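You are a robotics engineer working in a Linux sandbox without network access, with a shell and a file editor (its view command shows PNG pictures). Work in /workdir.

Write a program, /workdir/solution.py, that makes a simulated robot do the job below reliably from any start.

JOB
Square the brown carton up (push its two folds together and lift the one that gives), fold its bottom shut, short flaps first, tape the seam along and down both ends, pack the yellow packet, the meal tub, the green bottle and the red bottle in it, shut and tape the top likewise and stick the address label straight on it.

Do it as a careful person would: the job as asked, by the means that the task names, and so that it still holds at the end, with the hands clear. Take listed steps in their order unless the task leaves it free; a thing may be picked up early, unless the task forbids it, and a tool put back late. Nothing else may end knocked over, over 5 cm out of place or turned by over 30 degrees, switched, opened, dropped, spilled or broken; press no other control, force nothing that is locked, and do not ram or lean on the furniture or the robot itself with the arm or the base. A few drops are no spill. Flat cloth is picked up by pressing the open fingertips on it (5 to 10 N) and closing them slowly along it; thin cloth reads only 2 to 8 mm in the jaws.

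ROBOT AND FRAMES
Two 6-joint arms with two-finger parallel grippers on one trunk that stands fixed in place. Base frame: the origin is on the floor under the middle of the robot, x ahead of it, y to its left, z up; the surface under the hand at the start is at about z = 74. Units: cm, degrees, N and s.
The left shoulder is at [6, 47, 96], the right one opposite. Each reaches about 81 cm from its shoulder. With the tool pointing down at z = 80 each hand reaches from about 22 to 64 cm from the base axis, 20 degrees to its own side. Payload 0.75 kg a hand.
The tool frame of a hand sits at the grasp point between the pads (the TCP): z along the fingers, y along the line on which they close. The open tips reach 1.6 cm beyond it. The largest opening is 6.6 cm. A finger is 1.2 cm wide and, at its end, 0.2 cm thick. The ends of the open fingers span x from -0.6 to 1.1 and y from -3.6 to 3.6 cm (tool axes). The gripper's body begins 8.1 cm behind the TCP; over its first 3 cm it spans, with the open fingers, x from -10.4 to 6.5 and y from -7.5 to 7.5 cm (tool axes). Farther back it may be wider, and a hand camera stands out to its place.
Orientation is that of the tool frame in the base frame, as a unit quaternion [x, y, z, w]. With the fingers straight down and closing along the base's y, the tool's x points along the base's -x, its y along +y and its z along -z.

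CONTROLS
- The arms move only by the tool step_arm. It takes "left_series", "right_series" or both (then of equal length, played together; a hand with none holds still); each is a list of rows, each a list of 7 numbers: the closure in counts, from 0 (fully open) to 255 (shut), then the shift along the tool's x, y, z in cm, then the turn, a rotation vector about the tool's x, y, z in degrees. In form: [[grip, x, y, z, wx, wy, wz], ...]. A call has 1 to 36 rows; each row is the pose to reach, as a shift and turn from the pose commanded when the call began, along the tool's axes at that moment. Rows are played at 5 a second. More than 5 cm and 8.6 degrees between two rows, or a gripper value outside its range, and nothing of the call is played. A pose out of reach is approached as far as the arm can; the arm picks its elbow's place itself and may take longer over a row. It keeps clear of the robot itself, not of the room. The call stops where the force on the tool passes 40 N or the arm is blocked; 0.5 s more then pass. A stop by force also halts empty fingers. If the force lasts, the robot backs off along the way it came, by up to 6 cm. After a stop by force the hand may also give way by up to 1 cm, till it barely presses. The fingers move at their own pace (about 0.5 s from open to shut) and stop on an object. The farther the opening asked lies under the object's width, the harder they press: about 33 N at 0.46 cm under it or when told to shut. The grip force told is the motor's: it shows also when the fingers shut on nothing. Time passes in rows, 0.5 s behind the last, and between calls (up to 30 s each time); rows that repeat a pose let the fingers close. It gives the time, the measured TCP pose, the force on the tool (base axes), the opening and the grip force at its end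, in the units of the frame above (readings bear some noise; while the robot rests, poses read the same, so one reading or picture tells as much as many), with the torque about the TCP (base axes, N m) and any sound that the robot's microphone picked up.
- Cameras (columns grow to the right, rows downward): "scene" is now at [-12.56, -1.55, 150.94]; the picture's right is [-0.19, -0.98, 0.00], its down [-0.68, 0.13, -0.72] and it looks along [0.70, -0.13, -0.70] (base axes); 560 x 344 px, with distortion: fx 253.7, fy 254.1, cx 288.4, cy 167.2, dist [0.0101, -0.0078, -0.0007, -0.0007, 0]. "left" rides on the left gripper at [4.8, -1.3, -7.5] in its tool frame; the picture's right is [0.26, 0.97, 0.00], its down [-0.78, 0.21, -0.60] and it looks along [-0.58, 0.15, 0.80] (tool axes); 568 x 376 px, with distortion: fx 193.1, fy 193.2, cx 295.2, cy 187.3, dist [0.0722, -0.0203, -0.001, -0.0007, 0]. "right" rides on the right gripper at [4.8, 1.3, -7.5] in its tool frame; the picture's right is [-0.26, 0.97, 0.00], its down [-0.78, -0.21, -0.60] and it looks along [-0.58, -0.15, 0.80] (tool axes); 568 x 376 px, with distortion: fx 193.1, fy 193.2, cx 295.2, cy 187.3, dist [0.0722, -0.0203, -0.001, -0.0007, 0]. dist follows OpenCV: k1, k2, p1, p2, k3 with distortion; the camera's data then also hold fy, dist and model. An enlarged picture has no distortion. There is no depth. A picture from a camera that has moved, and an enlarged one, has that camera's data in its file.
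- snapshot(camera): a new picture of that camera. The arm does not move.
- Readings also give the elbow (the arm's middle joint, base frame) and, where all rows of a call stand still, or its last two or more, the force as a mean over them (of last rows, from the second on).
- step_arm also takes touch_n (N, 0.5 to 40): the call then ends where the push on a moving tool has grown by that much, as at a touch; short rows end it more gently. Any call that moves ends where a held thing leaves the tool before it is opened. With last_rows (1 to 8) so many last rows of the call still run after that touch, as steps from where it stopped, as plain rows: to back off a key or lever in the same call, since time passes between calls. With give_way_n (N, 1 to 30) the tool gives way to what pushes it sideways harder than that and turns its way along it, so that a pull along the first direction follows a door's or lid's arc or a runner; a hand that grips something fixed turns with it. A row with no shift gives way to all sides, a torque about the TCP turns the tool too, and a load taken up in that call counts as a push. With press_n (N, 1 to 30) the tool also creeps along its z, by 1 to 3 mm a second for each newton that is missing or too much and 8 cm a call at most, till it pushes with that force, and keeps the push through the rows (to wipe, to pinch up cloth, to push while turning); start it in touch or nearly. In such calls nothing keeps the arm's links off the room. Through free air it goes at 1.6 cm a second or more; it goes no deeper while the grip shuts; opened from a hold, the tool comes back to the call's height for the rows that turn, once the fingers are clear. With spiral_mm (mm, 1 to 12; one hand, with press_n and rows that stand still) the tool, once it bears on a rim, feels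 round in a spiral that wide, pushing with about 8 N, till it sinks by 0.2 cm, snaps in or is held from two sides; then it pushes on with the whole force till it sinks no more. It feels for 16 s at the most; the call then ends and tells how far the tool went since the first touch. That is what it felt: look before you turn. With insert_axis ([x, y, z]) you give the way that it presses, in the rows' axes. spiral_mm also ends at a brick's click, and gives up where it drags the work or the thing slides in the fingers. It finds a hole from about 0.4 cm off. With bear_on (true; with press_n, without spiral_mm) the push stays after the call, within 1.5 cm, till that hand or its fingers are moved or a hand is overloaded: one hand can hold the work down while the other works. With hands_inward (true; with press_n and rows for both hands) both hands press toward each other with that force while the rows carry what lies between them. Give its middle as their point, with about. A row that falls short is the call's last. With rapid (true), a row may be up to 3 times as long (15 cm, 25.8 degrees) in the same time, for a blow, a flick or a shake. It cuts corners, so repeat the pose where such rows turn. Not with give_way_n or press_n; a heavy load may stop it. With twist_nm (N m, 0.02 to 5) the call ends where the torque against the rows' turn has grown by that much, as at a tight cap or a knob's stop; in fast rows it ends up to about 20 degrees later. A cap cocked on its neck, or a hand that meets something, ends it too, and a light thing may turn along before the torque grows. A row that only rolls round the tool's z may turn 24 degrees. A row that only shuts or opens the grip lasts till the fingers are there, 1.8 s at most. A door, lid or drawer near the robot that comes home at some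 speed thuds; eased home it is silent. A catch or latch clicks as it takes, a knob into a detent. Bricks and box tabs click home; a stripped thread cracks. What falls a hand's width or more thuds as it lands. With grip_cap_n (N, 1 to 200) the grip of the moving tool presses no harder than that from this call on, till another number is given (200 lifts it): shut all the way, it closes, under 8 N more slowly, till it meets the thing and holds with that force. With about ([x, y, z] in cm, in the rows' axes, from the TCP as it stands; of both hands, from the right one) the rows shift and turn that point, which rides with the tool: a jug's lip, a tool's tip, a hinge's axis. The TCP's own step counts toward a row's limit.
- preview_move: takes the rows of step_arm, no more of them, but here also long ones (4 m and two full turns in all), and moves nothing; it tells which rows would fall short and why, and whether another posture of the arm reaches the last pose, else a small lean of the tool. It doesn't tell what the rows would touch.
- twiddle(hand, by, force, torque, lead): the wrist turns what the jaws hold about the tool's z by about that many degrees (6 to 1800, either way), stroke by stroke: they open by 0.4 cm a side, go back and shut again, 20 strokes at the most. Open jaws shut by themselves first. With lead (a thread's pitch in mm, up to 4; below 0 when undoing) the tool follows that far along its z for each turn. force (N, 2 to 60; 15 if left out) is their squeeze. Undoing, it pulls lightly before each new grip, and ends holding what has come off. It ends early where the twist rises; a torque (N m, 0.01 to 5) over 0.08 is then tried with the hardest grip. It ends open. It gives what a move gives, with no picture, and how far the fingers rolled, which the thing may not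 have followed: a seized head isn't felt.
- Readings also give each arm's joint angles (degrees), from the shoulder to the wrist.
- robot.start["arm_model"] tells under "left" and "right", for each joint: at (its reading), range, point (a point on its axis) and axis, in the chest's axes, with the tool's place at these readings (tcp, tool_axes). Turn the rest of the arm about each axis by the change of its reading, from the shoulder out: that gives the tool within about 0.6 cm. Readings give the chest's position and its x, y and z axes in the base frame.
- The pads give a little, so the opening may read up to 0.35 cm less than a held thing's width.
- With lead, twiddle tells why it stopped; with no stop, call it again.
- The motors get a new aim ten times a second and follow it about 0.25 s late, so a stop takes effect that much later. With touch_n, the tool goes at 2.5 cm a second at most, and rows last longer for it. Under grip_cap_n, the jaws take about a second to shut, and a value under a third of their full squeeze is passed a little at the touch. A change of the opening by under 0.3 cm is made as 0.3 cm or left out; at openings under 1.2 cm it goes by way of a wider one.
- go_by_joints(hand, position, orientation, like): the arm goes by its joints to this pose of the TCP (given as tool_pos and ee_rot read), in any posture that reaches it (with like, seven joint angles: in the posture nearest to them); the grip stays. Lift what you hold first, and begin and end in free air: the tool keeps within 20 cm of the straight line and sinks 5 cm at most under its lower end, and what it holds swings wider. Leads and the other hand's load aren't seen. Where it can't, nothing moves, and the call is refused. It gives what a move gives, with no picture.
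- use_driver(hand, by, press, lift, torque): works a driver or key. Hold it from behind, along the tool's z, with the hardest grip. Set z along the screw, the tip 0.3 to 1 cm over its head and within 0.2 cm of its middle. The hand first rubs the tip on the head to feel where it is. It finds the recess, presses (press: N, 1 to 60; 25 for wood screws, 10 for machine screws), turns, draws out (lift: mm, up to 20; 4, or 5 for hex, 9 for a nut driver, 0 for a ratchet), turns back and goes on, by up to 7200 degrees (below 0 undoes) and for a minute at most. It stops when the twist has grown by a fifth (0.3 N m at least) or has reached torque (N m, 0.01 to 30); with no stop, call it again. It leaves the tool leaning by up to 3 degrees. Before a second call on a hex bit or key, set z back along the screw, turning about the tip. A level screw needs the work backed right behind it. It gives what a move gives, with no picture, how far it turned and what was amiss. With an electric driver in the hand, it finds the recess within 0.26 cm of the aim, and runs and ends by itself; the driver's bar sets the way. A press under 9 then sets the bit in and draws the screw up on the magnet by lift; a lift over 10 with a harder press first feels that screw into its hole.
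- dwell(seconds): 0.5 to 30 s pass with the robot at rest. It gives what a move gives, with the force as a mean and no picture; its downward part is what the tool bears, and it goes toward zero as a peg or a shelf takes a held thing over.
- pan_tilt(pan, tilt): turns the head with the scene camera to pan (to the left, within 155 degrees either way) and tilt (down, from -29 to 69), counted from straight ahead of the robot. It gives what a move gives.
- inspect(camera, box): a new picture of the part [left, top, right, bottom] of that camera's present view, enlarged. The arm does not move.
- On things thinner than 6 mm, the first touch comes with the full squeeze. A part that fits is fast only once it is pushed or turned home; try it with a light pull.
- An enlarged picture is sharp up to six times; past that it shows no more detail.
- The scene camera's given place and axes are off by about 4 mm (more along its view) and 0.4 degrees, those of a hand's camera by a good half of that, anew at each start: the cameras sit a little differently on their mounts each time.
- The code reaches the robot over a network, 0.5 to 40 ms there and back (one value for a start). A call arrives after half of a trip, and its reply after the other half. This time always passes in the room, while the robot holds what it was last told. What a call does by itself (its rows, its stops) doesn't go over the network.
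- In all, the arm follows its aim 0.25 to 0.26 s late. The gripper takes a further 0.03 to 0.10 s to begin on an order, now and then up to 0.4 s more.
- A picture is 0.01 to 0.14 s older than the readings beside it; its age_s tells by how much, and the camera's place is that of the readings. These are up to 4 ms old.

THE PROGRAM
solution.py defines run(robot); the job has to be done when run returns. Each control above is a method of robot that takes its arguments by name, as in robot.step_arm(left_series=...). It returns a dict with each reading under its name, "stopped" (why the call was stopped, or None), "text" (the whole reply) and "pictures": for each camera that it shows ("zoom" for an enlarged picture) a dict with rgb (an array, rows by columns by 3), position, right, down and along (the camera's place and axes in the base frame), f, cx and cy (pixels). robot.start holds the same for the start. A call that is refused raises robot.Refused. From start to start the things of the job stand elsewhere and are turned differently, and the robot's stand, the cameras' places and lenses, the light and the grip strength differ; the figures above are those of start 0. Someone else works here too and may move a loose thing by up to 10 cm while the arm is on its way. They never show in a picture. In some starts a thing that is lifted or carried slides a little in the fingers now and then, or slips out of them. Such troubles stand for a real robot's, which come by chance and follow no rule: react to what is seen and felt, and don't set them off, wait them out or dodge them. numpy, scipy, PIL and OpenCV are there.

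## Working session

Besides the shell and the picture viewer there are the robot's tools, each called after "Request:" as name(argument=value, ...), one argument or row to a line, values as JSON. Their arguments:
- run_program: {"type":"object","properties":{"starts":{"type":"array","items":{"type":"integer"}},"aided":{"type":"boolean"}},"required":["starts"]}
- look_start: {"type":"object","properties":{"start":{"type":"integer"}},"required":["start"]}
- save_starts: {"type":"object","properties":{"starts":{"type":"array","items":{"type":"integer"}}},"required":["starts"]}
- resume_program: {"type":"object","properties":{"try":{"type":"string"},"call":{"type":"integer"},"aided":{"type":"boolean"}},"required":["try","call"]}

Start 0 reads:
t: 0.0
left_tool_pos: [36.02, 21.24, 104.57]
left_ee_rot: [0.001, 1.0, 0.007, -0.009]
left_force: [-0.1, 1.0, -0.7]
left_wrist_torque: [-0.03, -0.02, 0.01]
left_finger_gap: 6.59
left_gripper_force: 0.0
left_joint angles: [40.6, 7.9, 0.0, 82.8, 0.1, 90.6, 40.4]
left_elbow: [13.6, 40.5, 124.89]
right_tool_pos: [33.15, -12.01, 98.1]
right_ee_rot: [-0.003, 1.0, -0.007, -0.006]
right_force: [1.0, -0.7, 0.5]
right_wrist_torque: [0.0, 0.01, 0.02]
right_finger_gap: 6.59
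right_gripper_force: 0.0
right_joint angles: [52.2, 18.2, 0.0, 80.6, 0.0, 82.4, 51.8]
right_elbow: [15.2, -35.1, 122.6]
chest position: [-0.0, 0.01, 95.99]
chest axes: [[1.0, -0.0002, 0.0], [0.0002, 1.0, 0.0], [0.0, 0.0, 1.0]]
head pan, tilt: [-10.8, 44.2]
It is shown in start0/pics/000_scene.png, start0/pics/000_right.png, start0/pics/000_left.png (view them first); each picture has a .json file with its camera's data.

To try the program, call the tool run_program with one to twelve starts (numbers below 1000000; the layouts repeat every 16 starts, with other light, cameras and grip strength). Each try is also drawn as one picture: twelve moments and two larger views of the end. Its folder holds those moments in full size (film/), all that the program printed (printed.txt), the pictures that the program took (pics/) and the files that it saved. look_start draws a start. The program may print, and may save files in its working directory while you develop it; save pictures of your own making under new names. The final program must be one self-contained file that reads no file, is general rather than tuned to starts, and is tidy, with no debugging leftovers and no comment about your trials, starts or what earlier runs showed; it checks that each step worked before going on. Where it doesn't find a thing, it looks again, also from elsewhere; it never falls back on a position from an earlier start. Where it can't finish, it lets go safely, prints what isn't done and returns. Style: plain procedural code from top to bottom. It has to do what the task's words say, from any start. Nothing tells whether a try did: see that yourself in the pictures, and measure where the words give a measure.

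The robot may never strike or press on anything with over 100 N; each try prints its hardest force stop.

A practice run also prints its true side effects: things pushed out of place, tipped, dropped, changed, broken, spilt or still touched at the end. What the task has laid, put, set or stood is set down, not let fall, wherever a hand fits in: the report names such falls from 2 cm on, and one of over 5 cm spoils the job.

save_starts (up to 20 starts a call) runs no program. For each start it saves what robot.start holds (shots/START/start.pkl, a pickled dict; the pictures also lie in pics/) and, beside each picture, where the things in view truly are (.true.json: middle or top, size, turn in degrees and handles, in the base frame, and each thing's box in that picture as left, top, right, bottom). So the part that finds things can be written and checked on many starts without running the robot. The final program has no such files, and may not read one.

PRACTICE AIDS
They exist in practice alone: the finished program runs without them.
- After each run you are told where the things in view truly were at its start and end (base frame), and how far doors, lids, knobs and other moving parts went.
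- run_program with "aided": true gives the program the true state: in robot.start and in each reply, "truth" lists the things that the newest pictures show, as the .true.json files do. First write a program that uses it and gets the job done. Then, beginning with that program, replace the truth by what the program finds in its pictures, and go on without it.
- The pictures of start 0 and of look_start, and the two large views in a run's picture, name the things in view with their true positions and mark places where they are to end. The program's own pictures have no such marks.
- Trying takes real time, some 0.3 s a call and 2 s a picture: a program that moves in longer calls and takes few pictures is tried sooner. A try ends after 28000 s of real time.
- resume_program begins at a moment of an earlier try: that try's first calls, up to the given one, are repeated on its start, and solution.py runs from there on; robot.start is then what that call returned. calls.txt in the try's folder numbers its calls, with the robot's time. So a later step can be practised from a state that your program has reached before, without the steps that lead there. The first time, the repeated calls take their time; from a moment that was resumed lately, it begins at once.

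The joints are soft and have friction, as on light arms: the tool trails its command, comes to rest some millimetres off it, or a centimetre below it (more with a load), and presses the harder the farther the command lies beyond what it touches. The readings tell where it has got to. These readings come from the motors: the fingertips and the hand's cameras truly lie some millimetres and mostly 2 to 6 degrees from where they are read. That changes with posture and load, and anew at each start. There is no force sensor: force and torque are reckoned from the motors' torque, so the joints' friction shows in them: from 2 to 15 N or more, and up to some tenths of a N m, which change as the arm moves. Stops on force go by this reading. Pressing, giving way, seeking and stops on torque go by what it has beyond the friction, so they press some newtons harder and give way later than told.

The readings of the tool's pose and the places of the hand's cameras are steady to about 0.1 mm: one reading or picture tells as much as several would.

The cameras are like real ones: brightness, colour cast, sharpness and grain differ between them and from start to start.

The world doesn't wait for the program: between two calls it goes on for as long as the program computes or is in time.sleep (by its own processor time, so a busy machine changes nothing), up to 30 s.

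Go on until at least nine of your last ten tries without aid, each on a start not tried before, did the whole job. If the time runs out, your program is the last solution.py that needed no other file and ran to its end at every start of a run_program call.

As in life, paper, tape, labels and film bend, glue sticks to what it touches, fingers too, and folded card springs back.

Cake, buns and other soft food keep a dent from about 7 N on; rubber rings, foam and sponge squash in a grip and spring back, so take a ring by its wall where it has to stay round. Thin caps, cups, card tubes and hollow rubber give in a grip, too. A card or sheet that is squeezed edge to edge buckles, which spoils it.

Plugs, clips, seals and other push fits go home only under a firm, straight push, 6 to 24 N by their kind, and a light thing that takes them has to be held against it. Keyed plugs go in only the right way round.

```bash
cd /workdir; ls -laR . | head -50; cat start0/pics/*.json; nproc; free -g; python3 -c "import cv2, numpy, scipy; print(cv2.__version__, numpy.__version__, scipy.__version__)"
```

```text
.:
total 16
drwxr-xr-x  4 agent agent 4096 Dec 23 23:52 .
drwxr-xr-x 22 root  root  4096 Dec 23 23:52 ..
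drwxr-xr-x  2 agent agent 4096 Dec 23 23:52 pics
drwxr-xr-x  3 agent agent 4096 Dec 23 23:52 start0

./pics:
total 8
drwxr-xr-x 2 agent agent 4096 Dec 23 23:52 .
drwxr-xr-x 4 agent agent 4096 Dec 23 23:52 ..

./start0:
total 12
drwxr-xr-x 3 agent agent 4096 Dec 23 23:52 .
drwxr-xr-x 4 agent agent 4096 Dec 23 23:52 ..
drwxr-xr-x 2 agent agent 4096 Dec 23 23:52 pics

./start0/pics:
total 816
drwxr-xr-x 2 agent agent   4096 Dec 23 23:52 .
drwxr-xr-x 3 agent agent   4096 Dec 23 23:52 ..
-rw-r--r-- 1 agent agent    274 Jan  1  1970 000_left.json
-rw-r--r-- 1 agent agent 276517 Jan  1  1970 000_left.png
-rw-r--r-- 1 agent agent    276 Jan  1  1970 000_right.json
-rw-r--r-- 1 agent agent 290872 Jan  1  1970 000_right.png
-rw-r--r-- 1 agent agent    278 Jan  1  1970 000_scene.json
-rw-r--r-- 1 agent agent 240923 Jan  1  1970 000_scene.png
{"position": [31.34, 19.83, 112.14], "right": [-0.2538, 0.9671, 0.018], "down": [0.7854, 0.1952, 0.5873], "along": [0.5644, 0.1632, -0.8091], "f": 193.1, "cx": 295.2, "cy": 187.3, "fy": 193.2, "dist": [0.0722, -0.0203, -0.001, -0.0007, 0], "model": "radial", "age_s": 0.022}{"position": [28.61, -10.7, 105.72], "right": [0.2511, 0.9679, -0.0157], "down": [0.7829, -0.1935, 0.5913], "along": [0.5692, -0.1608, -0.8063], "f": 193.1, "cx": 295.2, "cy": 187.3, "fy": 193.2, "dist": [0.0722, -0.0203, -0.001, -0.0007, 0], "model": "radial", "age_s": 0.04}{"position": [-12.56, -1.55, 150.94], "right": [-0.1874, -0.9823, 0.0], "down": [-0.6846, 0.1306, -0.7171], "along": [0.7044, -0.1344, -0.6969], "f": 253.7, "cx": 288.4, "cy": 167.2, "fy": 254.1, "dist": [0.0101, -0.0078, -0.0007, -0.0007, 0], "model": "radial", "age_s": 0.026}2
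               total        used        free      shared  buff/cache   available
Mem:               3           0           3           0           0           3
Swap:              0           0           0
4.12.0 2.3.5 1.16.1
```

View /workdir/start0/pics/000_scene.png

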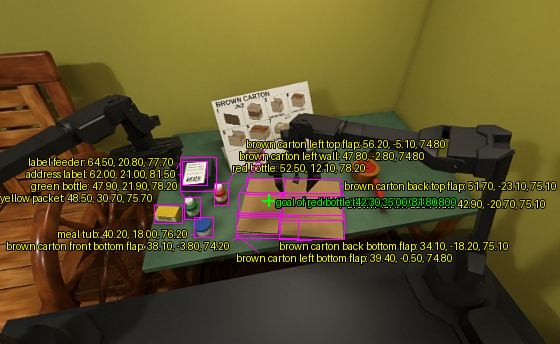

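View /workdir/start0/pics/000_left.png

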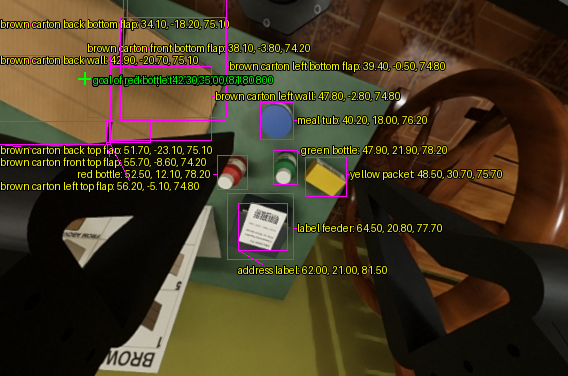

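View /workdir/start0/pics/000_right.png

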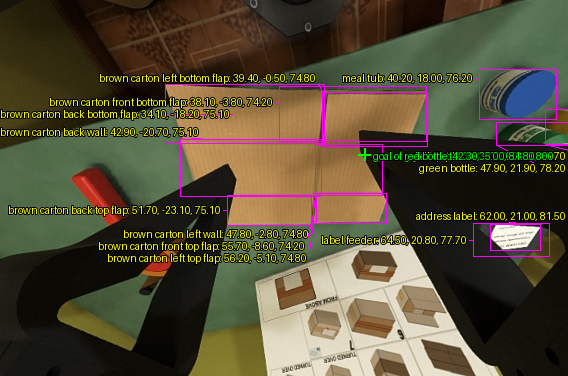

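Request:
save_starts(
  starts=[0,1,2,3,4,5,6,7,8,9,10,11,12,13,14,15],
)

```text
shots/0: start.pkl, pics/000_scene.true.json, pics/000_right.true.json, pics/000_left.true.json
shots/1: start.pkl, pics/000_scene.true.json, pics/000_right.true.json, pics/000_left.true.json
shots/2: start.pkl, pics/000_scene.true.json, pics/000_right.true.json, pics/000_left.true.json
shots/3: start.pkl, pics/000_scene.true.json, pics/000_right.true.json, pics/000_left.true.json
shots/4: start.pkl, pics/000_scene.true.json, pics/000_right.true.json, pics/000_left.true.json
shots/5: start.pkl, pics/000_scene.true.json, pics/000_right.true.json, pics/000_left.true.json
shots/6: start.pkl, pics/000_scene.true.json, pics/000_right.true.json, pics/000_left.true.json
shots/7: start.pkl, pics/000_scene.true.json, pics/000_right.true.json, pics/000_left.true.json
shots/8: start.pkl, pics/000_scene.true.json, pics/000_right.true.json, pics/000_left.true.json
shots/9: start.pkl, pics/000_scene.true.json, pics/000_right.true.json, pics/000_left.true.json
shots/10: start.pkl, pics/000_scene.true.json, pics/000_right.true.json, pics/000_left.true.json
shots/11: start.pkl, pics/000_scene.true.json, pics/000_right.true.json, pics/000_left.true.json
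shots/12: start.pkl, pics/000_scene.true.json, pics/000_right.true.json, pics/000_left.true.json
shots/13: start.pkl, pics/000_scene.true.json, pics/000_right.true.json, pics/000_left.true.json
shots/14: start.pkl, pics/000_scene.true.json, pics/000_right.true.json, pics/000_left.true.json
shots/15: start.pkl, pics/000_scene.true.json, pics/000_right.true.json, pics/000_left.true.json
```

Request:
look_start(
  start=1,
)

```text
t: 0.0
left_tool_pos: [34.73, 23.33, 107.11]
left_ee_rot: [0.002, 1.0, 0.006, -0.007]
left_force: [0.3, -0.2, -0.1]
left_wrist_torque: [-0.01, 0.0, -0.01]
left_finger_gap: 6.6
left_gripper_force: 0.0
left_joint angles: [39.5, 3.2, 0.0, 83.9, 0.0, 94.0, 39.3]
left_elbow: [11.91, 42.1, 125.58]
right_tool_pos: [34.28, -7.94, 100.99]
right_ee_rot: [-0.003, 1.0, -0.009, -0.007]
right_force: [0.0, -0.3, 0.5]
right_wrist_torque: [0.01, 0.02, -0.01]
right_finger_gap: 6.6
right_gripper_force: 0.1
right_joint angles: [54.1, 26.5, 0.0, 62.1, 0.1, 92.8, 53.7]
right_elbow: [17.0, -31.9, 120.19]
chest position: [0.02, -0.01, 96.0]
chest axes: [[1.0, 0.0, 0.0], [0.0, 1.0, 0.0], [0.0, 0.0, 1.0]]
head pan, tilt: [7.4, 51.8]
pictures: runs/002_start1/pics/000_scene.png, runs/002_start1/pics/000_right.png, runs/002_start1/pics/000_left.png
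```

```bash
cd /workdir; ls -R shots/0; python3 -c "
import json
for c in ['scene']:
    d=json.load(open(f'shots/0/pics/000_{c}.true.json'))
    print(type(d))
    if isinstance(d,dict):
        for k,v in d.items():
            if isinstance(v,list):
                for e in v: print(k,e)
            else: print(k,v)
    else:
        for e in d: print(e)
import pickle
s=pickle.load(open('shots/0/start.pkl','rb'))
for k,v in s.items():
    if k=='pictures':
        for c,p in v.items(): print(c,{a:(b if a!='rgb' else b.shape) for a,b in p.items()})
    else: print(k,v)
"
```

```text
shots/0:
pics
start.pkl

shots/0/pics:
000_left.json
000_left.png
000_left.true.json
000_right.json
000_right.png
000_right.true.json
000_scene.json
000_scene.png
000_scene.true.json
<class 'dict'>
time_s 0.0
things {'name': 'yellow packet', 'centre': [48.5, 30.7, 75.7], 'size': [7.5, 4.5, 3.5], 'yaw': -106.0, 'tilt': 0, 'foot_top_z': [74.0, 77.5], 'box': [154, 205, 182, 223]}
things {'name': 'brown carton inside', 'top': [42.3, -5.0, 81.8], 'size': [20.8, 13.8], 'yaw': -105.0}
things {'name': 'meal tub', 'centre': [40.2, 18.0, 76.2], 'size': [5.5, 5.5, 4.5], 'yaw': 96.0, 'tilt': 0, 'foot_top_z': [74.0, 78.5], 'box': [194, 217, 213, 237]}
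things {'name': 'green bottle', 'centre': [47.9, 21.9, 78.2], 'size': [4.2, 4.2, 8.5], 'yaw': -126.0, 'tilt': 0, 'foot_top_z': [74.0, 82.5], 'box': [184, 197, 200, 219]}
things {'name': 'red bottle', 'centre': [52.5, 12.1, 78.2], 'size': [4.2, 4.2, 8.5], 'yaw': -118.0, 'tilt': 0, 'foot_top_z': [74.0, 82.5], 'box': [214, 183, 228, 205]}
things {'name': 'address label', 'centre': [62.0, 21.0, 81.5], 'size': [7.6, 11.4, 0.0], 'yaw': -93.0, 'tilt': 0, 'foot_top_z': [81.4, 81.6], 'box': [182, 161, 207, 185]}
things {'name': 'brown carton back bottom flap', 'centre': [34.1, -18.2, 75.1], 'handles': [[30.3, -20.9, 75.1]], 'moves': 'turns', 'axis': [-0.27, -0.96, 0.0], 'pivot': [37.8, -19.2, 75.1], 'now': 0.0, 'shut_open': [90.0, 0.0], 'box': [279, 215, 344, 239]}
things {'name': 'brown carton front bottom flap', 'centre': [38.1, -3.8, 74.2], 'handles': [[36.1, 0.4, 74.2]], 'moves': 'turns', 'axis': [0.27, 0.96, 0.0], 'pivot': [41.7, -4.8, 74.2], 'now': 0.0, 'shut_open': [90.0, 0.0], 'box': [236, 217, 298, 238]}
things {'name': 'brown carton back wall', 'centre': [42.9, -20.7, 75.1], 'moves': 'turns', 'axis': [-0.96, 0.27, 0.0], 'pivot': [40.0, -31.3, 74.9], 'now': 178.0, 'shut_open': [90.0, 0.0], 'box': [280, 193, 343, 220]}
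things {'name': 'brown carton left bottom flap', 'centre': [39.4, -0.5, 74.8], 'handles': [[35.9, -2.0, 74.9]], 'moves': 'turns', 'axis': [-0.27, -0.96, 0.03], 'pivot': [43.1, -1.5, 74.8], 'now': 0.0, 'shut_open': [90.0, 0.0], 'box': [236, 213, 280, 234]}
things {'name': 'brown carton left wall', 'centre': [47.8, -2.8, 74.8], 'moves': 'turns', 'axis': [-0.96, 0.27, 0.0], 'pivot': [45.8, -10.1, 74.9], 'now': 2.0, 'shut_open': [90.0, 0.0], 'box': [239, 192, 283, 215]}
things {'name': 'brown carton back top flap', 'centre': [51.7, -23.1, 75.1], 'handles': [[54.6, -23.9, 75.1]], 'moves': 'turns', 'axis': [0.27, 0.96, 0.0], 'pivot': [48.0, -22.1, 75.1], 'now': 0.0, 'shut_open': [90.0, 0.0], 'box': [284, 179, 340, 196]}
things {'name': 'brown carton front top flap', 'centre': [55.7, -8.6, 74.2], 'handles': [[58.5, -9.4, 74.2]], 'moves': 'turns', 'axis': [-0.27, -0.96, 0.0], 'pivot': [52.0, -7.6, 74.2], 'now': 0.0, 'shut_open': [90.0, 0.0]}
things {'name': 'brown carton left top flap', 'centre': [56.2, -5.1, 74.8], 'handles': [[59.1, -5.9, 74.8]], 'moves': 'turns', 'axis': [0.27, 0.96, -0.03], 'pivot': [52.6, -4.1, 74.8], 'now': 0.0, 'shut_open': [90.0, 0.0], 'box': [246, 178, 284, 194]}
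things {'name': 'label feeder', 'centre': [64.5, 20.8, 77.7], 'size': [12.0, 11.8, 7.5], 'yaw': -93.0, 'tilt': 0, 'foot_top_z': [74.0, 81.5], 'box': [180, 157, 216, 191]}
stopped None
text t: 0.0
left_tool_pos: [36.02, 21.24, 104.57]
left_ee_rot: [0.001, 1.0, 0.007, -0.009]
left_force: [-0.1, 1.0, -0.7]
left_wrist_torque: [-0.03, -0.02, 0.01]
left_finger_gap: 6.59
left_gripper_force: 0.0
left_joint angles: [40.6, 7.9, 0.0, 82.8, 0.1, 90.6, 40.4]
left_elbow: [13.6, 40.5, 124.89]
right_tool_pos: [33.15, -12.01, 98.1]
right_ee_rot: [-0.003, 1.0, -0.007, -0.006]
right_force: [1.0, -0.7, 0.5]
right_wrist_torque: [0.0, 0.01, 0.02]
right_finger_gap: 6.59
right_gripper_force: 0.0
right_joint angles: [52.2, 18.2, 0.0, 80.6, 0.0, 82.4, 51.8]
right_elbow: [15.2, -35.1, 122.6]
chest position: [-0.0, 0.01, 95.99]
chest axes: [[1.0, -0.0002, 0.0], [0.0002, 1.0, 0.0], [0.0, 0.0, 1.0]]
head pan, tilt: [-10.8, 44.2]
t 0.0
left_tool_pos [36.02, 21.24, 104.57]
left_ee_rot [0.001, 1.0, 0.007, -0.009]
left_force [-0.1, 1.0, -0.7]
left_wrist_torque [-0.03, -0.02, 0.01]
left_finger_gap 6.59
left_gripper_force 0.0
left_joint angles [40.6, 7.9, 0.0, 82.8, 0.1, 90.6, 40.4]
left_elbow [13.6, 40.5, 124.89]
right_tool_pos [33.15, -12.01, 98.1]
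right_ee_rot [-0.003, 1.0, -0.007, -0.006]
right_force [1.0, -0.7, 0.5]
right_wrist_torque [0.0, 0.01, 0.02]
right_finger_gap 6.59
right_gripper_force 0.0
right_joint angles [52.2, 18.2, 0.0, 80.6, 0.0, 82.4, 51.8]
right_elbow [15.2, -35.1, 122.6]
chest position [-0.0, 0.01, 95.99]
chest axes [[1.0, -0.0002, 0.0], [0.0002, 1.0, 0.0], [0.0, 0.0, 1.0]]
head pan, tilt [-10.8, 44.2]
scene {'position': array([-12.56,  -1.55, 150.94]), 'right': array([-0.1874, -0.9823,  0.    ]), 'down': array([-0.6846,  0.1306, -0.7171]), 'along': array([ 0.7044, -0.1344, -0.6969]), 'f': 253.7, 'cx': 288.4, 'cy': 167.2, 'fy': 254.1, 'dist': array([ 0.0101, -0.0078, -0.0007, -0.0007,  0.    ]), 'model': 'radial', 'age_s': 0.026, 'rgb': (344, 560, 3)}
right {'position': array([ 28.61, -10.7 , 105.72]), 'right': array([ 0.2511,  0.9679, -0.0157]), 'down': array([ 0.7829, -0.1935,  0.5913]), 'along': array([ 0.5692, -0.1608, -0.8063]), 'f': 193.1, 'cx': 295.2, 'cy': 187.3, 'fy': 193.2, 'dist': array([ 0.0722, -0.0203, -0.001 , -0.0007,  0.    ]), 'model': 'radial', 'age_s': 0.04, 'rgb': (376, 568, 3)}
left {'position': array([ 31.34,  19.83, 112.14]), 'right': array([-0.2538,  0.9671,  0.018 ]), 'down': array([0.7854, 0.1952, 0.5873]), 'along': array([ 0.5644,  0.1632, -0.8091]), 'f': 193.1, 'cx': 295.2, 'cy': 187.3, 'fy': 193.2, 'dist': array([ 0.0722, -0.0203, -0.001 , -0.0007,  0.    ]), 'model': 'radial', 'age_s': 0.022, 'rgb': (376, 568, 3)}
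arm_model {'left': {'at': [40.6, 7.85, 0.0, 82.8, 0.07, 90.59, 40.42], 'range': [[-175.0, 175.0], [-104.0, 70.0], [0.0, 0.0], [2.0, 178.0], [-175.0, 175.0], [-105.0, 126.0], [-175.0, 175.0]], 'point': [[6.0, 47.0, -4.81], [6.0, 47.0, 0.0], [6.0, 47.0, 0.0], [13.59, 40.49, 28.9], [28.78, 27.48, 28.68], [36.37, 20.97, 28.56], [36.19, 21.11, 18.09]], 'axis': [[0.0, 0.0, -1.0], [0.6508, 0.7593, 0.0], [0.0, 0.0, 0.0], [0.6508, 0.7593, 0.0], [-0.7592, 0.6507, 0.0115], [0.6508, 0.7593, -0.0012], [0.0174, -0.0133, 0.9998]], 'slides': [False, False, False, False, False, False, False], 'tcp': [36.03, 21.24, 8.59], 'tool_axes': [[-0.9999, 0.0022, 0.0166], [0.0024, 0.9999, 0.0132], [-0.0166, 0.0133, -0.9998]]}, 'right': {'at': [52.18, 18.19, 0.0, 80.56, 0.04, 82.36, 51.84], 'range': [[-175.0, 175.0], [-104.0, 70.0], [0.0, 0.0], [2.0, 178.0], [-175.0, 175.0], [-105.0, 126.0], [-175.0, 175.0]], 'point': [[6.0, -47.0, -4.8], [6.0, -47.0, 0.0], [6.0, -47.0, 0.0], [15.21, -35.13, 26.64], [27.33, -19.52, 23.6], [33.39, -11.71, 22.08], [33.26, -11.87, 11.61]], 'axis': [[0.0, 0.0, 1.0], [-0.7899, 0.6132, 0.0], [0.0, 0.0, 0.0], [-0.7899, 0.6132, 0.0], [0.6061, 0.7808, -0.152], [-0.7899, 0.6133, 0.0007], [-0.0124, -0.0148, -0.9998]], 'slides': [False, False, False, False, False, False, False], 'tcp': [33.15, -12.01, 2.11], 'tool_axes': [[-0.9999, -0.0049, 0.0117], [-0.0051, 0.9999, -0.0147], [-0.0116, -0.0148, -0.9998]]}}
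```

View /workdir/runs/002_start1/pics/000_scene.png

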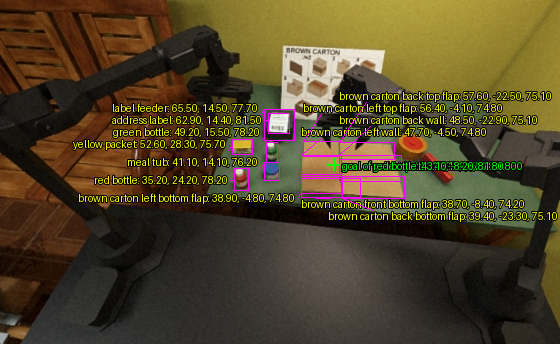

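```bash
cd /workdir; cat > survey.py <<'E'
import json,pickle,numpy as np,cv2
ims=[]
for s in range(16):
    T={}
    for c in ['scene','left','right']:
        for e in json.load(open(f'shots/{s}/pics/000_{c}.true.json'))['things']: T[e['name']]=e
    if s==0: print(list(T))
    o=[]
    for n,e in T.items():
        if 'flap' in n or 'wall' in n: continue
        o.append(f"{n[:9]} {e.get('centre',e.get('top'))[:2]} {e['size'] if n in ('brown carton inside',) or s<2 else ''} {e['yaw']:.0f}")
    print(s,' | '.join(o))
    ims.append(pickle.load(open(f'shots/{s}/start.pkl','rb'))['pictures']['scene']['rgb'])
m=np.vstack([np.hstack(ims[i*4:i*4+4]) for i in range(4)])
cv2.imwrite('pics/m.png',m[...,::-1])
E
python3 survey.py
```

```text
['yellow packet', 'brown carton inside', 'meal tub', 'green bottle', 'red bottle', 'address label', 'brown carton back bottom flap', 'brown carton front bottom flap', 'brown carton back wall', 'brown carton left bottom flap', 'brown carton left wall', 'brown carton back top flap', 'brown carton front top flap', 'brown carton left top flap', 'label feeder']
0 yellow pa [48.5, 30.7] [7.5, 4.5, 3.5] -106 | brown car [42.3, -5.0] [20.8, 13.8] -105 | meal tub [40.2, 18.0] [5.5, 5.5, 4.5] 96 | green bot [47.9, 21.9] [4.2, 4.2, 8.5] -126 | red bottl [52.5, 12.1] [4.2, 4.2, 8.5] -118 | address l [62.0, 21.0] [7.6, 11.4, 0.0] -93 | label fee [64.5, 20.8] [12.0, 11.8, 7.5] -93
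1 brown car [47.8, -8.0] [22.0, 10.6, 0.4] -87 | yellow pa [52.6, 28.3] [7.5, 4.5, 3.5] -81 | brown car [43.1, -8.2] [20.8, 13.8] -87 | meal tub [41.1, 14.1] [5.5, 5.5, 4.5] 123 | green bot [49.2, 15.5] [4.2, 4.2, 8.5] 88 | red bottl [35.2, 24.2] [4.2, 4.2, 8.5] 130 | address l [62.9, 14.4] [7.6, 11.4, 0.0] -88 | label fee [65.5, 14.5] [12.0, 11.8, 7.5] -88
2 brown car [44.0, -4.8]  -109 | yellow pa [46.3, 28.6]  92 | brown car [39.5, -3.3] [20.8, 13.8] -109 | meal tub [31.9, 29.1]  69 | green bot [36.5, 14.7]  112 | red bottl [27.8, 19.0]  -103 | address l [58.8, 17.8]  -101 | label fee [61.4, 17.3]  -101
3 brown car [50.5, -6.0]  -87 | yellow pa [53.3, 27.4]  -5 | brown car [45.8, -6.3] [20.8, 13.8] -87 | meal tub [52.8, 11.9]  99 | green bot [40.0, 13.7]  116 | red bottl [43.4, 24.5]  -146 | address l [64.2, 14.5]  -112 | label fee [66.6, 13.6]  -112
4 brown car [49.9, -6.4]  -84 | yellow pa [43.1, 27.9]  136 | brown car [45.2, -6.8] [20.8, 13.8] -84 | meal tub [57.8, 28.0]  -150 | green bot [48.8, 11.0]  -17 | red bottl [40.7, 14.2]  -170 | address l [60.4, 15.8]  -93 | label fee [63.0, 15.7]  -93
5 brown car [42.6, -6.2]  -77 | yellow pa [58.0, 30.8]  32 | brown car [38.0, -7.3] [20.8, 13.8] -77 | meal tub [48.8, 13.2]  -98 | green bot [39.6, 10.8]  96 | red bottl [49.8, 25.2]  -92 | address l [63.4, 17.5]  -102 | label fee [65.9, 16.9]  -102
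6 brown car [50.0, -4.0]  -90 | yellow pa [54.6, 31.7]  -180 | brown car [45.3, -4.0] [20.8, 13.8] -90 | meal tub [49.8, 24.4]  177 | green bot [33.6, 21.8]  -9 | red bottl [49.0, 13.8]  50 | address l [61.0, 17.0]  -90 | label fee [63.6, 17.0]  -90
7 yellow pa [56.8, 30.1]  31 | brown car [45.3, -4.0] [20.8, 13.8] -90 | meal tub [50.5, 15.0]  -90 | green bot [39.9, 20.0]  118 | red bottl [39.1, 31.3]  -18 | address l [61.0, 17.0]  -90 | label fee [63.6, 17.0]  -90
8 yellow pa [50.8, 28.8]  99 | brown car [45.2, -4.8] [20.8, 13.8] -89 | meal tub [46.0, 15.4]  -106 | green bot [37.8, 11.9]  -68 | red bottl [43.2, 23.8]  -65 | address l [60.9, 20.3]  -107 | label fee [63.4, 19.5]  -107
9 brown car [42.6, -6.6]  -91 | yellow pa [49.4, 27.8]  153 | brown car [37.8, -6.5] [20.8, 13.8] -91 | meal tub [37.8, 10.5]  93 | green bot [32.1, 19.9]  -101 | red bottl [33.6, 29.4]  -154 | address l [46.9, 15.3]  -85 | label fee [49.5, 15.5]  -85
10 yellow pa [47.2, 32.0]  40 | brown car [45.3, -4.0] [20.8, 13.8] -90 | meal tub [33.6, 28.9]  -23 | green bot [43.5, 13.2]  -60 | red bottl [36.0, 18.2]  -110 | address l [61.0, 17.0]  -90 | label fee [63.6, 17.0]  -90 | red tape  [51.4, -42.1]  10
11 brown car [51.1, -4.7]  -90 | yellow pa [46.5, 26.9]  21 | brown car [46.4, -4.7] [20.8, 13.8] -90 | meal tub [58.1, 27.5]  -96 | green bot [39.0, 17.2]  -126 | red bottl [37.7, 28.5]  -130 | address l [61.0, 17.0]  -90 | label fee [63.6, 17.0]  -90
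12 brown car [45.0, -4.0]  -90 | yellow pa [41.3, 27.4]  -143 | brown car [40.3, -4.0] [20.8, 13.8] -90 | meal tub [46.5, 11.5]  140 | green bot [33.4, 18.3]  -108 | red bottl [32.8, 25.7]  -63 | address l [56.0, 17.0]  -90 | label fee [58.6, 17.0]  -90
13 brown car [42.6, -5.6]  -82 | yellow pa [64.5, 26.9]  161 | brown car [38.0, -6.3] [20.8, 13.8] -82 | meal tub [37.5, 11.3]  160 | green bot [39.0, 22.1]  0 | red bottl [39.4, 29.5]  -41 | address l [51.6, 14.9]  -91 | label fee [54.2, 14.8]  -91
14 brown car [50.0, -4.0]  -90 | yellow pa [51.1, 12.9]  -40 | brown car [45.3, -4.0] [20.8, 13.8] -90 | meal tub [34.1, 16.1]  -94 | green bot [50.1, 21.9]  104 | red bottl [42.2, 32.7]  -29 | address l [61.0, 17.0]  -90 | label fee [63.6, 17.0]  -90
15 brown car [50.8, -5.6]  -84 | yellow pa [38.3, 28.9]  -51 | brown car [46.1, -6.1] [20.8, 13.8] -84 | meal tub [46.3, 12.1]  -60 | green bot [36.9, 11.6]  -28 | red bottl [49.8, 22.6]  156 | address l [60.2, 23.0]  -87 | label fee [62.8, 23.2]  -87
```

View /workdir/pics/m.png

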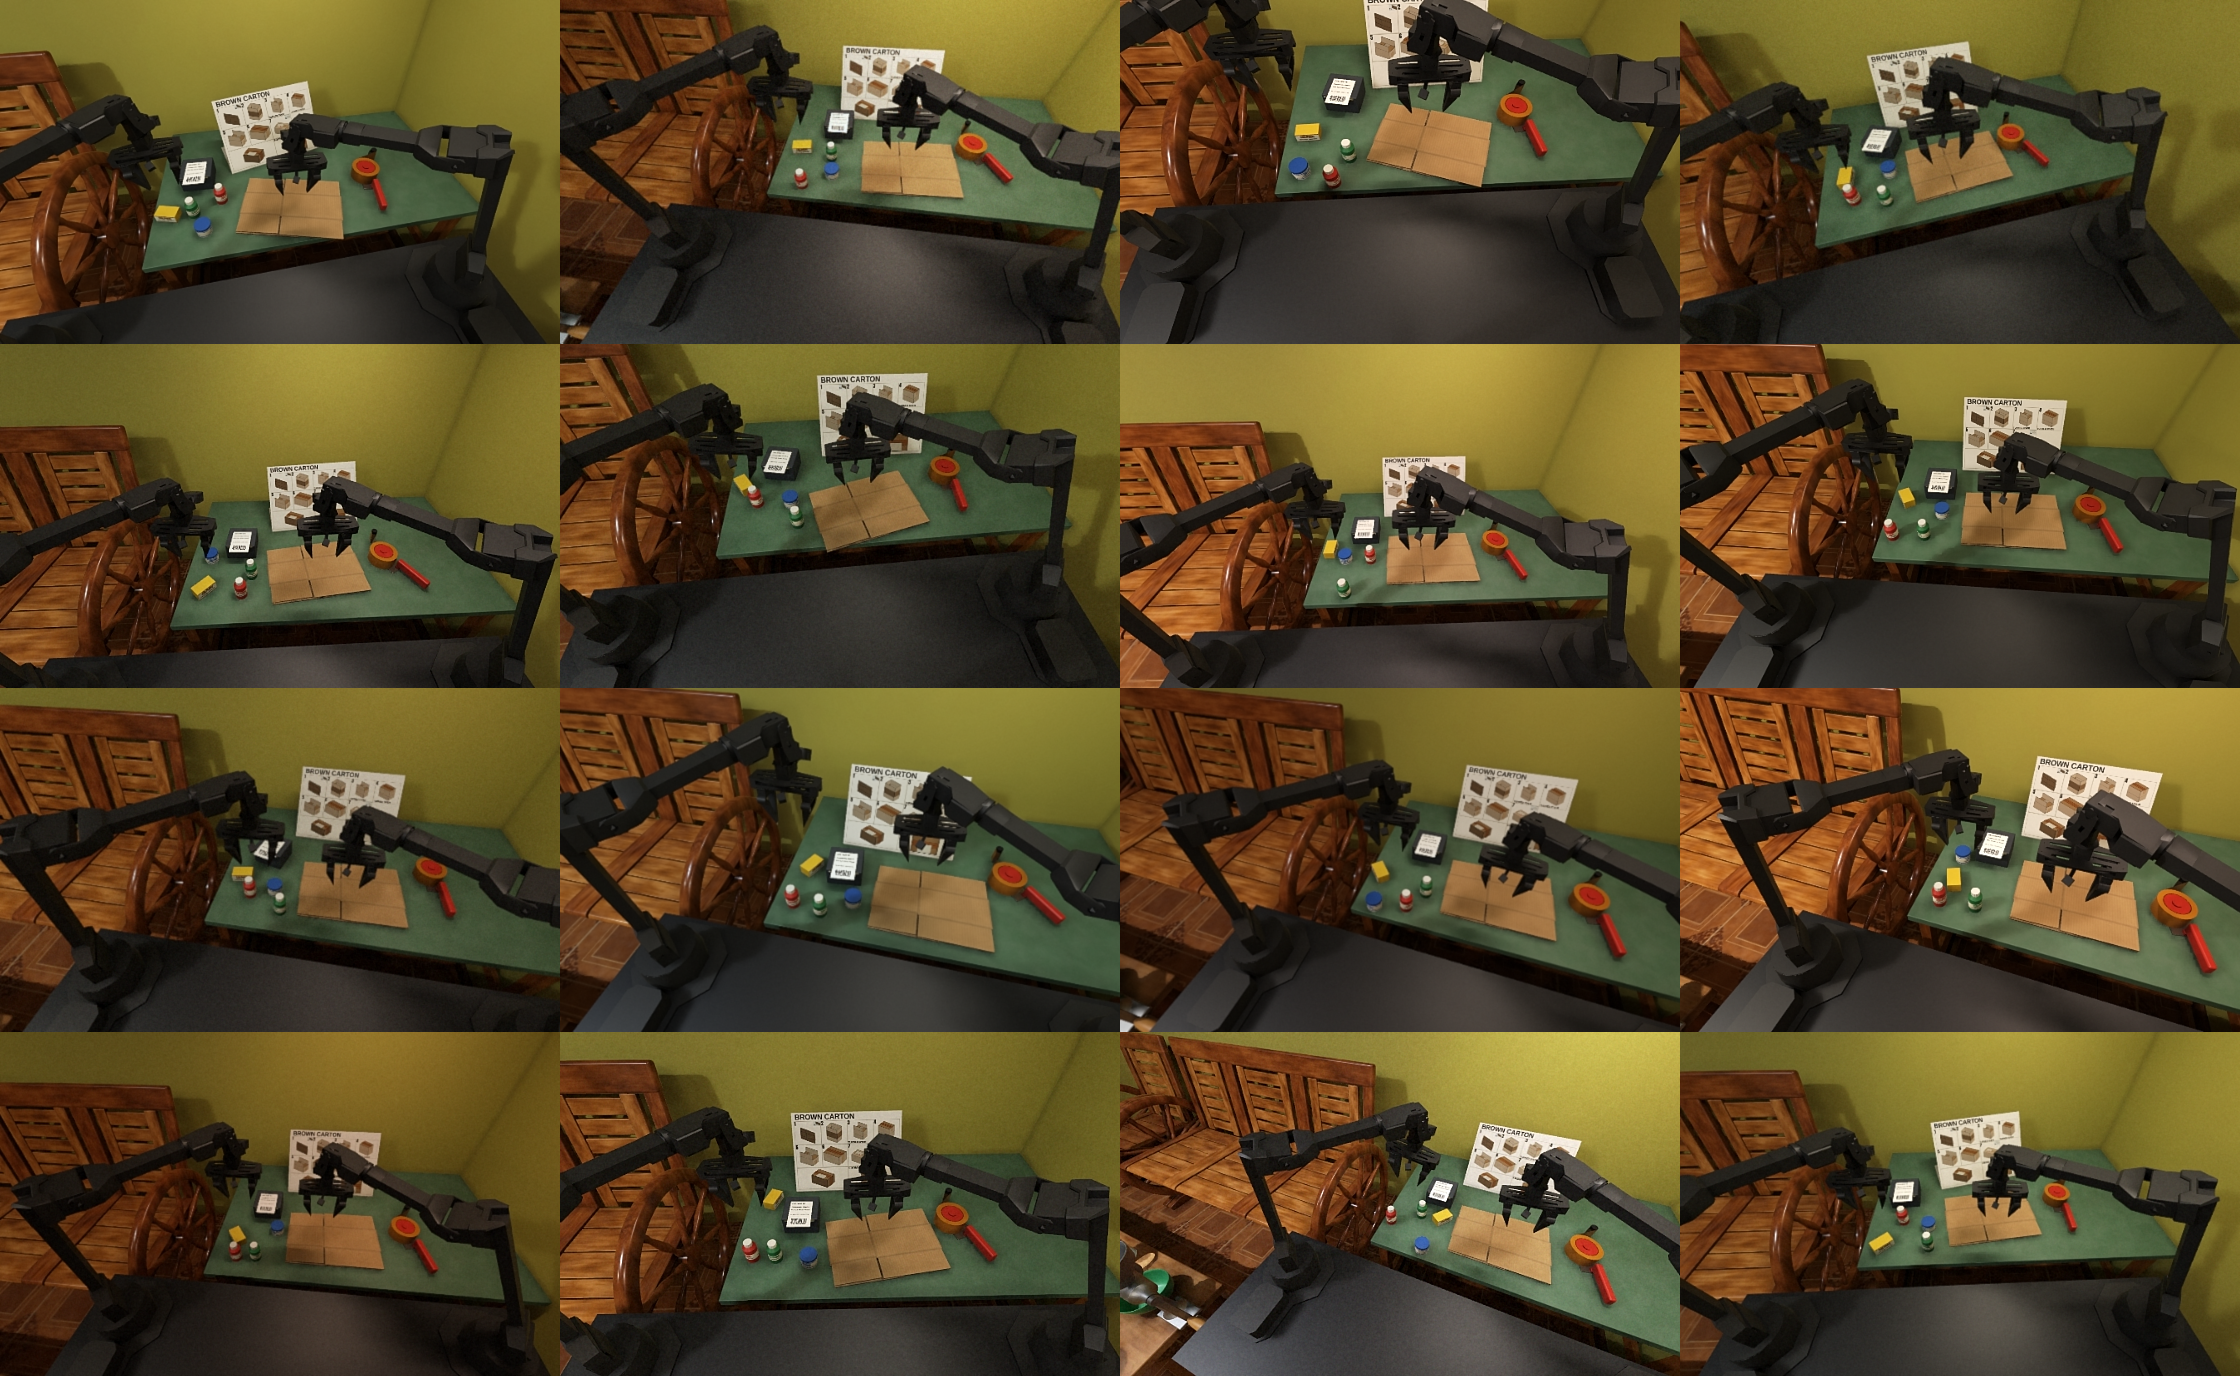

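```bash
cd /workdir; python3 - <<'E'
import json
for s in (10,6):
  T={}
  for c in ['scene','left','right']:
    for e in json.load(open(f'shots/{s}/pics/000_{c}.true.json'))['things']: T[e['name']]=e
  for e in T.values():
    if 'carton' in e['name'] and s==6 or 'tape' in e['name']: print(s,e)
E
cat > solution.py <<'E'
import numpy as np, cv2, json
from scipy.spatial.transform import Rotation as Ro
def save(n,p): cv2.imwrite(n,p['rgb'][...,::-1])
def run(robot):
    r=robot.go_by_joints(hand='right',position=[25,-68,100],orientation=[0,1,0,0])
    print(r['text'])
    r=robot.go_by_joints(hand='left',position=[30,50,105],orientation=[0,1,0,0])
    r=robot.pan_tilt(pan=-5,tilt=50)
    r=robot.snapshot(camera='scene')
    print(r.keys()); print(r['text'])
    for e in r['truth']: print(e)
    p=r['pictures']['scene']; save('a.png',p)
    def px(P):
        d=np.array(P)-p['position']
        return p['cx']+p['f']*d@p['right']/(d@p['along']),p['cy']+p['f']*d@p['down']/(d@p['along'])
    for n,P,w in (('sheet',[75,-10,86],60),('gun',[48,-42,76],45),('lab',[62,17,80],30),('box',[50,-10,75],65)):
        u,v=px(P)
        r=robot.inspect(camera='scene',box=[int(u-w),int(v-w*.75),int(u+w),int(v+w*.75)])
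        print({k:(x if k!='rgb' else x.shape) for k,x in r['pictures']['zoom'].items()})
        save(n+'.png',r['pictures']['zoom'])
E
```

```text
10 {'name': 'red tape gun', 'centre': [51.4, -42.1, 76.9], 'size': [30.7, 12.5, 5.8], 'yaw': 10.0, 'tilt': 0, 'foot_top_z': [74.0, 79.8], 'handles': [[42.5, -45.4, 76.9]], 'box': [66, 186, 189, 271]}
6 {'name': 'brown carton', 'centre': [50.0, -4.0, 74.2], 'size': [22.0, 10.6, 0.4], 'yaw': -90.0, 'tilt': 0, 'foot_top_z': [74.0, 74.3]}
6 {'name': 'brown carton inside', 'top': [45.3, -4.0, 81.8], 'size': [20.8, 13.8], 'yaw': -90.0}
6 {'name': 'brown carton left bottom flap', 'centre': [41.3, -0.5, 74.8], 'handles': [[38.3, -2.9, 74.9]], 'moves': 'turns', 'axis': [0.0, -1.0, 0.03], 'pivot': [45.1, -0.5, 74.8], 'now': 0.0, 'shut_open': [90.0, 0.0], 'box': [295, 109, 368, 162]}
6 {'name': 'brown carton front bottom flap', 'centre': [40.9, -4.0, 74.2], 'handles': [[37.9, -0.4, 74.2]], 'moves': 'turns', 'axis': [0.0, 1.0, 0.0], 'pivot': [44.7, -4.0, 74.2], 'now': 0.0, 'shut_open': [90.0, 0.0], 'box': [263, 107, 366, 159]}
6 {'name': 'brown carton back bottom flap', 'centre': [40.9, -19.0, 75.1], 'handles': [[37.9, -22.6, 75.1]], 'moves': 'turns', 'axis': [0.0, -1.0, 0.0], 'pivot': [44.7, -19.0, 75.1], 'now': 0.0, 'shut_open': [90.0, 0.0], 'box': [198, 129, 301, 177]}
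6 {'name': 'brown carton left wall', 'centre': [50.0, -0.5, 74.8], 'moves': 'turns', 'axis': [-1.0, 0.0, 0.0], 'pivot': [50.0, -8.0, 74.9], 'now': 2.0, 'shut_open': [90.0, 0.0], 'box': [303, 148, 372, 195]}
6 {'name': 'brown carton back wall', 'centre': [50.0, -19.0, 75.1], 'moves': 'turns', 'axis': [-1.0, 0.0, 0.0], 'pivot': [50.0, -30.0, 74.9], 'now': 178.0, 'shut_open': [90.0, 0.0], 'box': [231, 160, 313, 213]}
6 {'name': 'brown carton left top flap', 'centre': [58.7, -0.5, 74.8], 'handles': [[61.7, -0.5, 74.8]], 'moves': 'turns', 'axis': [0.0, 1.0, -0.03], 'pivot': [54.9, -0.5, 74.8], 'now': 0.0, 'shut_open': [90.0, 0.0], 'box': [313, 182, 371, 215]}
```

Request:
run_program(
  starts=[6],
  aided=true,
)

```text
start 6: the program ran to its end; ended at 6 s after 8 calls; force stops 0; side effects: none; picture: runs/003_start6/film.png
truly, at the start (base frame, cm): brown carton middle [50.0, -4.0, 74.2], turned -90.0 degrees; yellow packet middle [54.6, 31.7, 75.7], turned -180.0 degrees; brown carton inside top [45.3, -4.0, 81.8], turned -90.0 degrees; meal tub middle [49.8, 24.4, 76.2], turned 177.0 degrees; green bottle middle [33.6, 21.8, 78.2], turned -9.0 degrees; red bottle middle [49.0, 13.8, 78.2], turned 50.0 degrees; address label middle [61.0, 17.0, 81.5], turned -90.0 degrees; brown carton left bottom flap middle [41.3, -0.5, 74.8], turned to 0.0 degrees (shut 90.0, open 0.0); brown carton front bottom flap middle [40.9, -4.0, 74.2], turned to 0.0 degrees (shut 90.0, open 0.0); brown carton back bottom flap middle [40.9, -19.0, 75.1], turned to 0.0 degrees (shut 90.0, open 0.0); brown carton left wall middle [50.0, -0.5, 74.8], turned to 2.0 degrees (shut 90.0, open 0.0); label feeder middle [63.6, 17.0, 77.7], turned -90.0 degrees; brown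 carton back wall middle [50.0, -19.0, 75.1], turned to 178.0 degrees (shut 90.0, open 0.0); brown carton left top flap middle [58.7, -0.5, 74.8], turned to 0.0 degrees (shut 90.0, open 0.0)
truly, at the end (base frame, cm): brown carton middle [50.0, -4.0, 74.2], turned -90.0 degrees; yellow packet middle [54.6, 31.7, 75.7], turned -180.0 degrees; brown carton inside top [45.3, -4.0, 81.8], turned -90.0 degrees; meal tub middle [49.8, 24.4, 76.2], turned 177.0 degrees; green bottle middle [33.6, 21.8, 78.2], turned -9.0 degrees; red bottle middle [49.0, 13.8, 78.2], turned 50.0 degrees; address label middle [61.0, 17.0, 81.5], turned -90.0 degrees
truly, parts that move: brown carton left bottom flap turns from 90 (shut) to 0 (open) degrees: 0 at the start, 0 to 0 on the way, 0 at the end; brown carton front bottom flap turns from 90 (shut) to 0 (open) degrees: 0 at the start, 0 to 0 on the way, 0 at the end; brown carton back bottom flap turns from 90 (shut) to 0 (open) degrees: 0 at the start, 0 to 0 on the way, 0 at the end; brown carton left wall turns from 90 (shut) to 0 (open) degrees: 2 at the start, 2 to 2 on the way, 2 at the end; brown carton back wall turns from 90 (shut) to 0 (open) degrees: 178 at the start, 178 to 178 on the way, 178 at the end; brown carton left top flap turns from 90 (shut) to 0 (open) degrees: 0 at the start, 0 to 0 on the way, 0 at the end
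_joint angles: [39.7, 3.9, 0.0, 87.9, 0.0, 89.5, 39.5]
left_elbow: [12.19, 41.92, 125.5]
right_tool_pos: [25.07, -67.86, 99.47]
right_ee_rot: [0.0, 1.0, 0.007, -0.007]
right_force: [4.9, -4.1, 1.4]
right_wrist_torque: [0.08, 0.03, -0.08]
right_finger_gap: 6.59
right_gripper_force: 0.0
right_joint angles: [-47.5, -12.1, 0.0, 115.9, -0.1, 77.4, -47.5]
right_elbow: [5.7, -46.61, 126.6]
chest position: [-0.01, -0.0, 96.0]
chest axes: [[1.0, 0.0, 0.0], [0.0, 1.0, 0.0], [0.0, 0.0, 1.0]]
head pan, tilt: [-1.8, 39.8]
dict_keys(['stopped', 'text', 'taken', 'truth', 'pictures'])
taken
{'name': 'brown carton', 'centre': [50.0, -4.0, 74.2], 'size': [22.0, 10.6, 0.4], 'yaw': -90.0, 'tilt': 0, 'foot_top_z': [74.0, 74.3]}
{'name': 'yellow packet', 'centre': [54.6, 31.7, 75.7], 'size': [7.5, 4.5, 3.5], 'yaw': -180.0, 'tilt': 0, 'foot_top_z': [74.0, 77.5]}
{'name': 'brown carton inside', 'top': [45.3, -4.0, 81.8], 'size': [20.8, 13.8], 'yaw': -90.0}
{'name': 'meal tub', 'centre': [49.8, 24.4, 76.2], 'size': [5.5, 5.5, 4.5], 'yaw': 177.0, 'tilt': 0, 'foot_top_z': [74.0, 78.5]}
{'name': 'green bottle', 'centre': [33.6, 21.8, 78.2], 'size': [4.2, 4.2, 8.5], 'yaw': -9.0, 'tilt': 0, 'foot_top_z': [74.0, 82.5]}
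{'name': 'red bottle', 'centre': [49.0, 13.8, 78.2], 'size': [4.2, 4.2, 8.5], 'yaw': 50.0, 'tilt': 0, 'foot_top_z': [74.0, 82.5]}
{'name': 'address label', 'centre': [61.0, 17.0, 81.5], 'size': [7.6, 11.4, 0.0], 'yaw': -90.0, 'tilt': 0, 'foot_top_z': [81.4, 81.6]}
{'position': array([-12.95,  -0.69, 150.11]), 'right': array([-0.0883, -0.9961,  0.    ]), 'down': array([-0.7636,  0.0677, -0.6421]), 'along': array([ 0.6396, -0.0567, -0.7666]), 'f': 858.5, 'cx': 270.0, 'cy': 390.1, 'age_s': 0.054, 'rgb': (344, 560, 3)}
{'position': array([-12.95,  -0.69, 150.11]), 'right': array([-0.0883, -0.9961,  0.    ]), 'down': array([-0.7636,  0.0677, -0.6421]), 'along': array([ 0.6396, -0.0567, -0.7666]), 'f': 1151.2, 'cx': -134.1, 'cy': 195.8, 'age_s': 0.041, 'rgb': (344, 560, 3)}
{'position': array([-12.95,  -0.69, 150.11]), 'right': array([-0.0883, -0.9961,  0.    ]), 'down': array([-0.7636,  0.0677, -0.6421]), 'along': array([ 0.6396, -0.0567, -0.7666]), 'f': 1713.9, 'cx': 695.7, 'cy': 360.2, 'age_s': 0.027, 'rgb': (344, 560, 3)}
{'position': array([-12.95,  -0.69, 150.11]), 'right': array([-0.0883, -0.9961,  0.    ]), 'down': array([-0.7636,  0.0677, -0.6421]), 'along': array([ 0.6396, -0.0567, -0.7666]), 'f': 794.7, 'cx': 252.9, 'cy': 177.7, 'age_s': 0.047, 'rgb': (344, 560, 3)}
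```

```bash
cd /workdir; ls -R runs/003_start6; cat runs/003_start6/calls.txt; cat > mos.py <<'E'
import sys,cv2,numpy as np
# mos.py cols scale files...
c=int(sys.argv[1]); sc=float(sys.argv[2]); fs=sys.argv[3:]
ims=[cv2.imread(f) for f in fs]
h=max(i.shape[0] for i in ims); w=max(i.shape[1] for i in ims)
out=[]
for f,i in zip(fs,ims):
    o=np.zeros((h,w,3),np.uint8); o[:i.shape[0],:i.shape[1]]=i
    o=cv2.resize(o,None,fx=sc,fy=sc,interpolation=cv2.INTER_CUBIC if sc>1 else cv2.INTER_AREA)
    cv2.putText(o,f.split('/')[-1][:-4],(3,12),0,0.4,(0,255,255),1); out.append(o)
while len(out)%c: out.append(out[0]*0)
cv2.imwrite('/workdir/pics/m.png',np.vstack([np.hstack(out[i:i+c]) for i in range(0,len(out),c)]))
E
cd runs/003_start6; python3 ../../mos.py 2 1.4 sheet.png gun.png lab.png box.png
```

```text
runs/003_start6:
a.png
box.png
calls.txt
film
film.png
gun.png
lab.png
pics
printed.txt
sheet.png
solution.py

runs/003_start6/film:
00_0s.png
01_0s.png
02_6s.png
03_6s.png
04_6s.png
05_6s.png
06_6s.png
07_6s.png
08_6s.png
09_6s.png
10_6s.png
11_6s.png

runs/003_start6/pics:
000_left.json
000_left.png
000_right.json
000_right.png
000_scene.json
000_scene.png
005_scene.json
005_scene.png
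006_zoom.json
006_zoom.png
007_zoom.json
007_zoom.png
008_zoom.json
008_zoom.png
009_zoom.json
009_zoom.png
1 2.9 s go_by_joints
2 4.5 s go_by_joints
3 5.6 s pan_tilt
4 5.6 s snapshot
5 5.6 s inspect
6 5.7 s inspect
7 5.7 s inspect
8 5.7 s inspect
```

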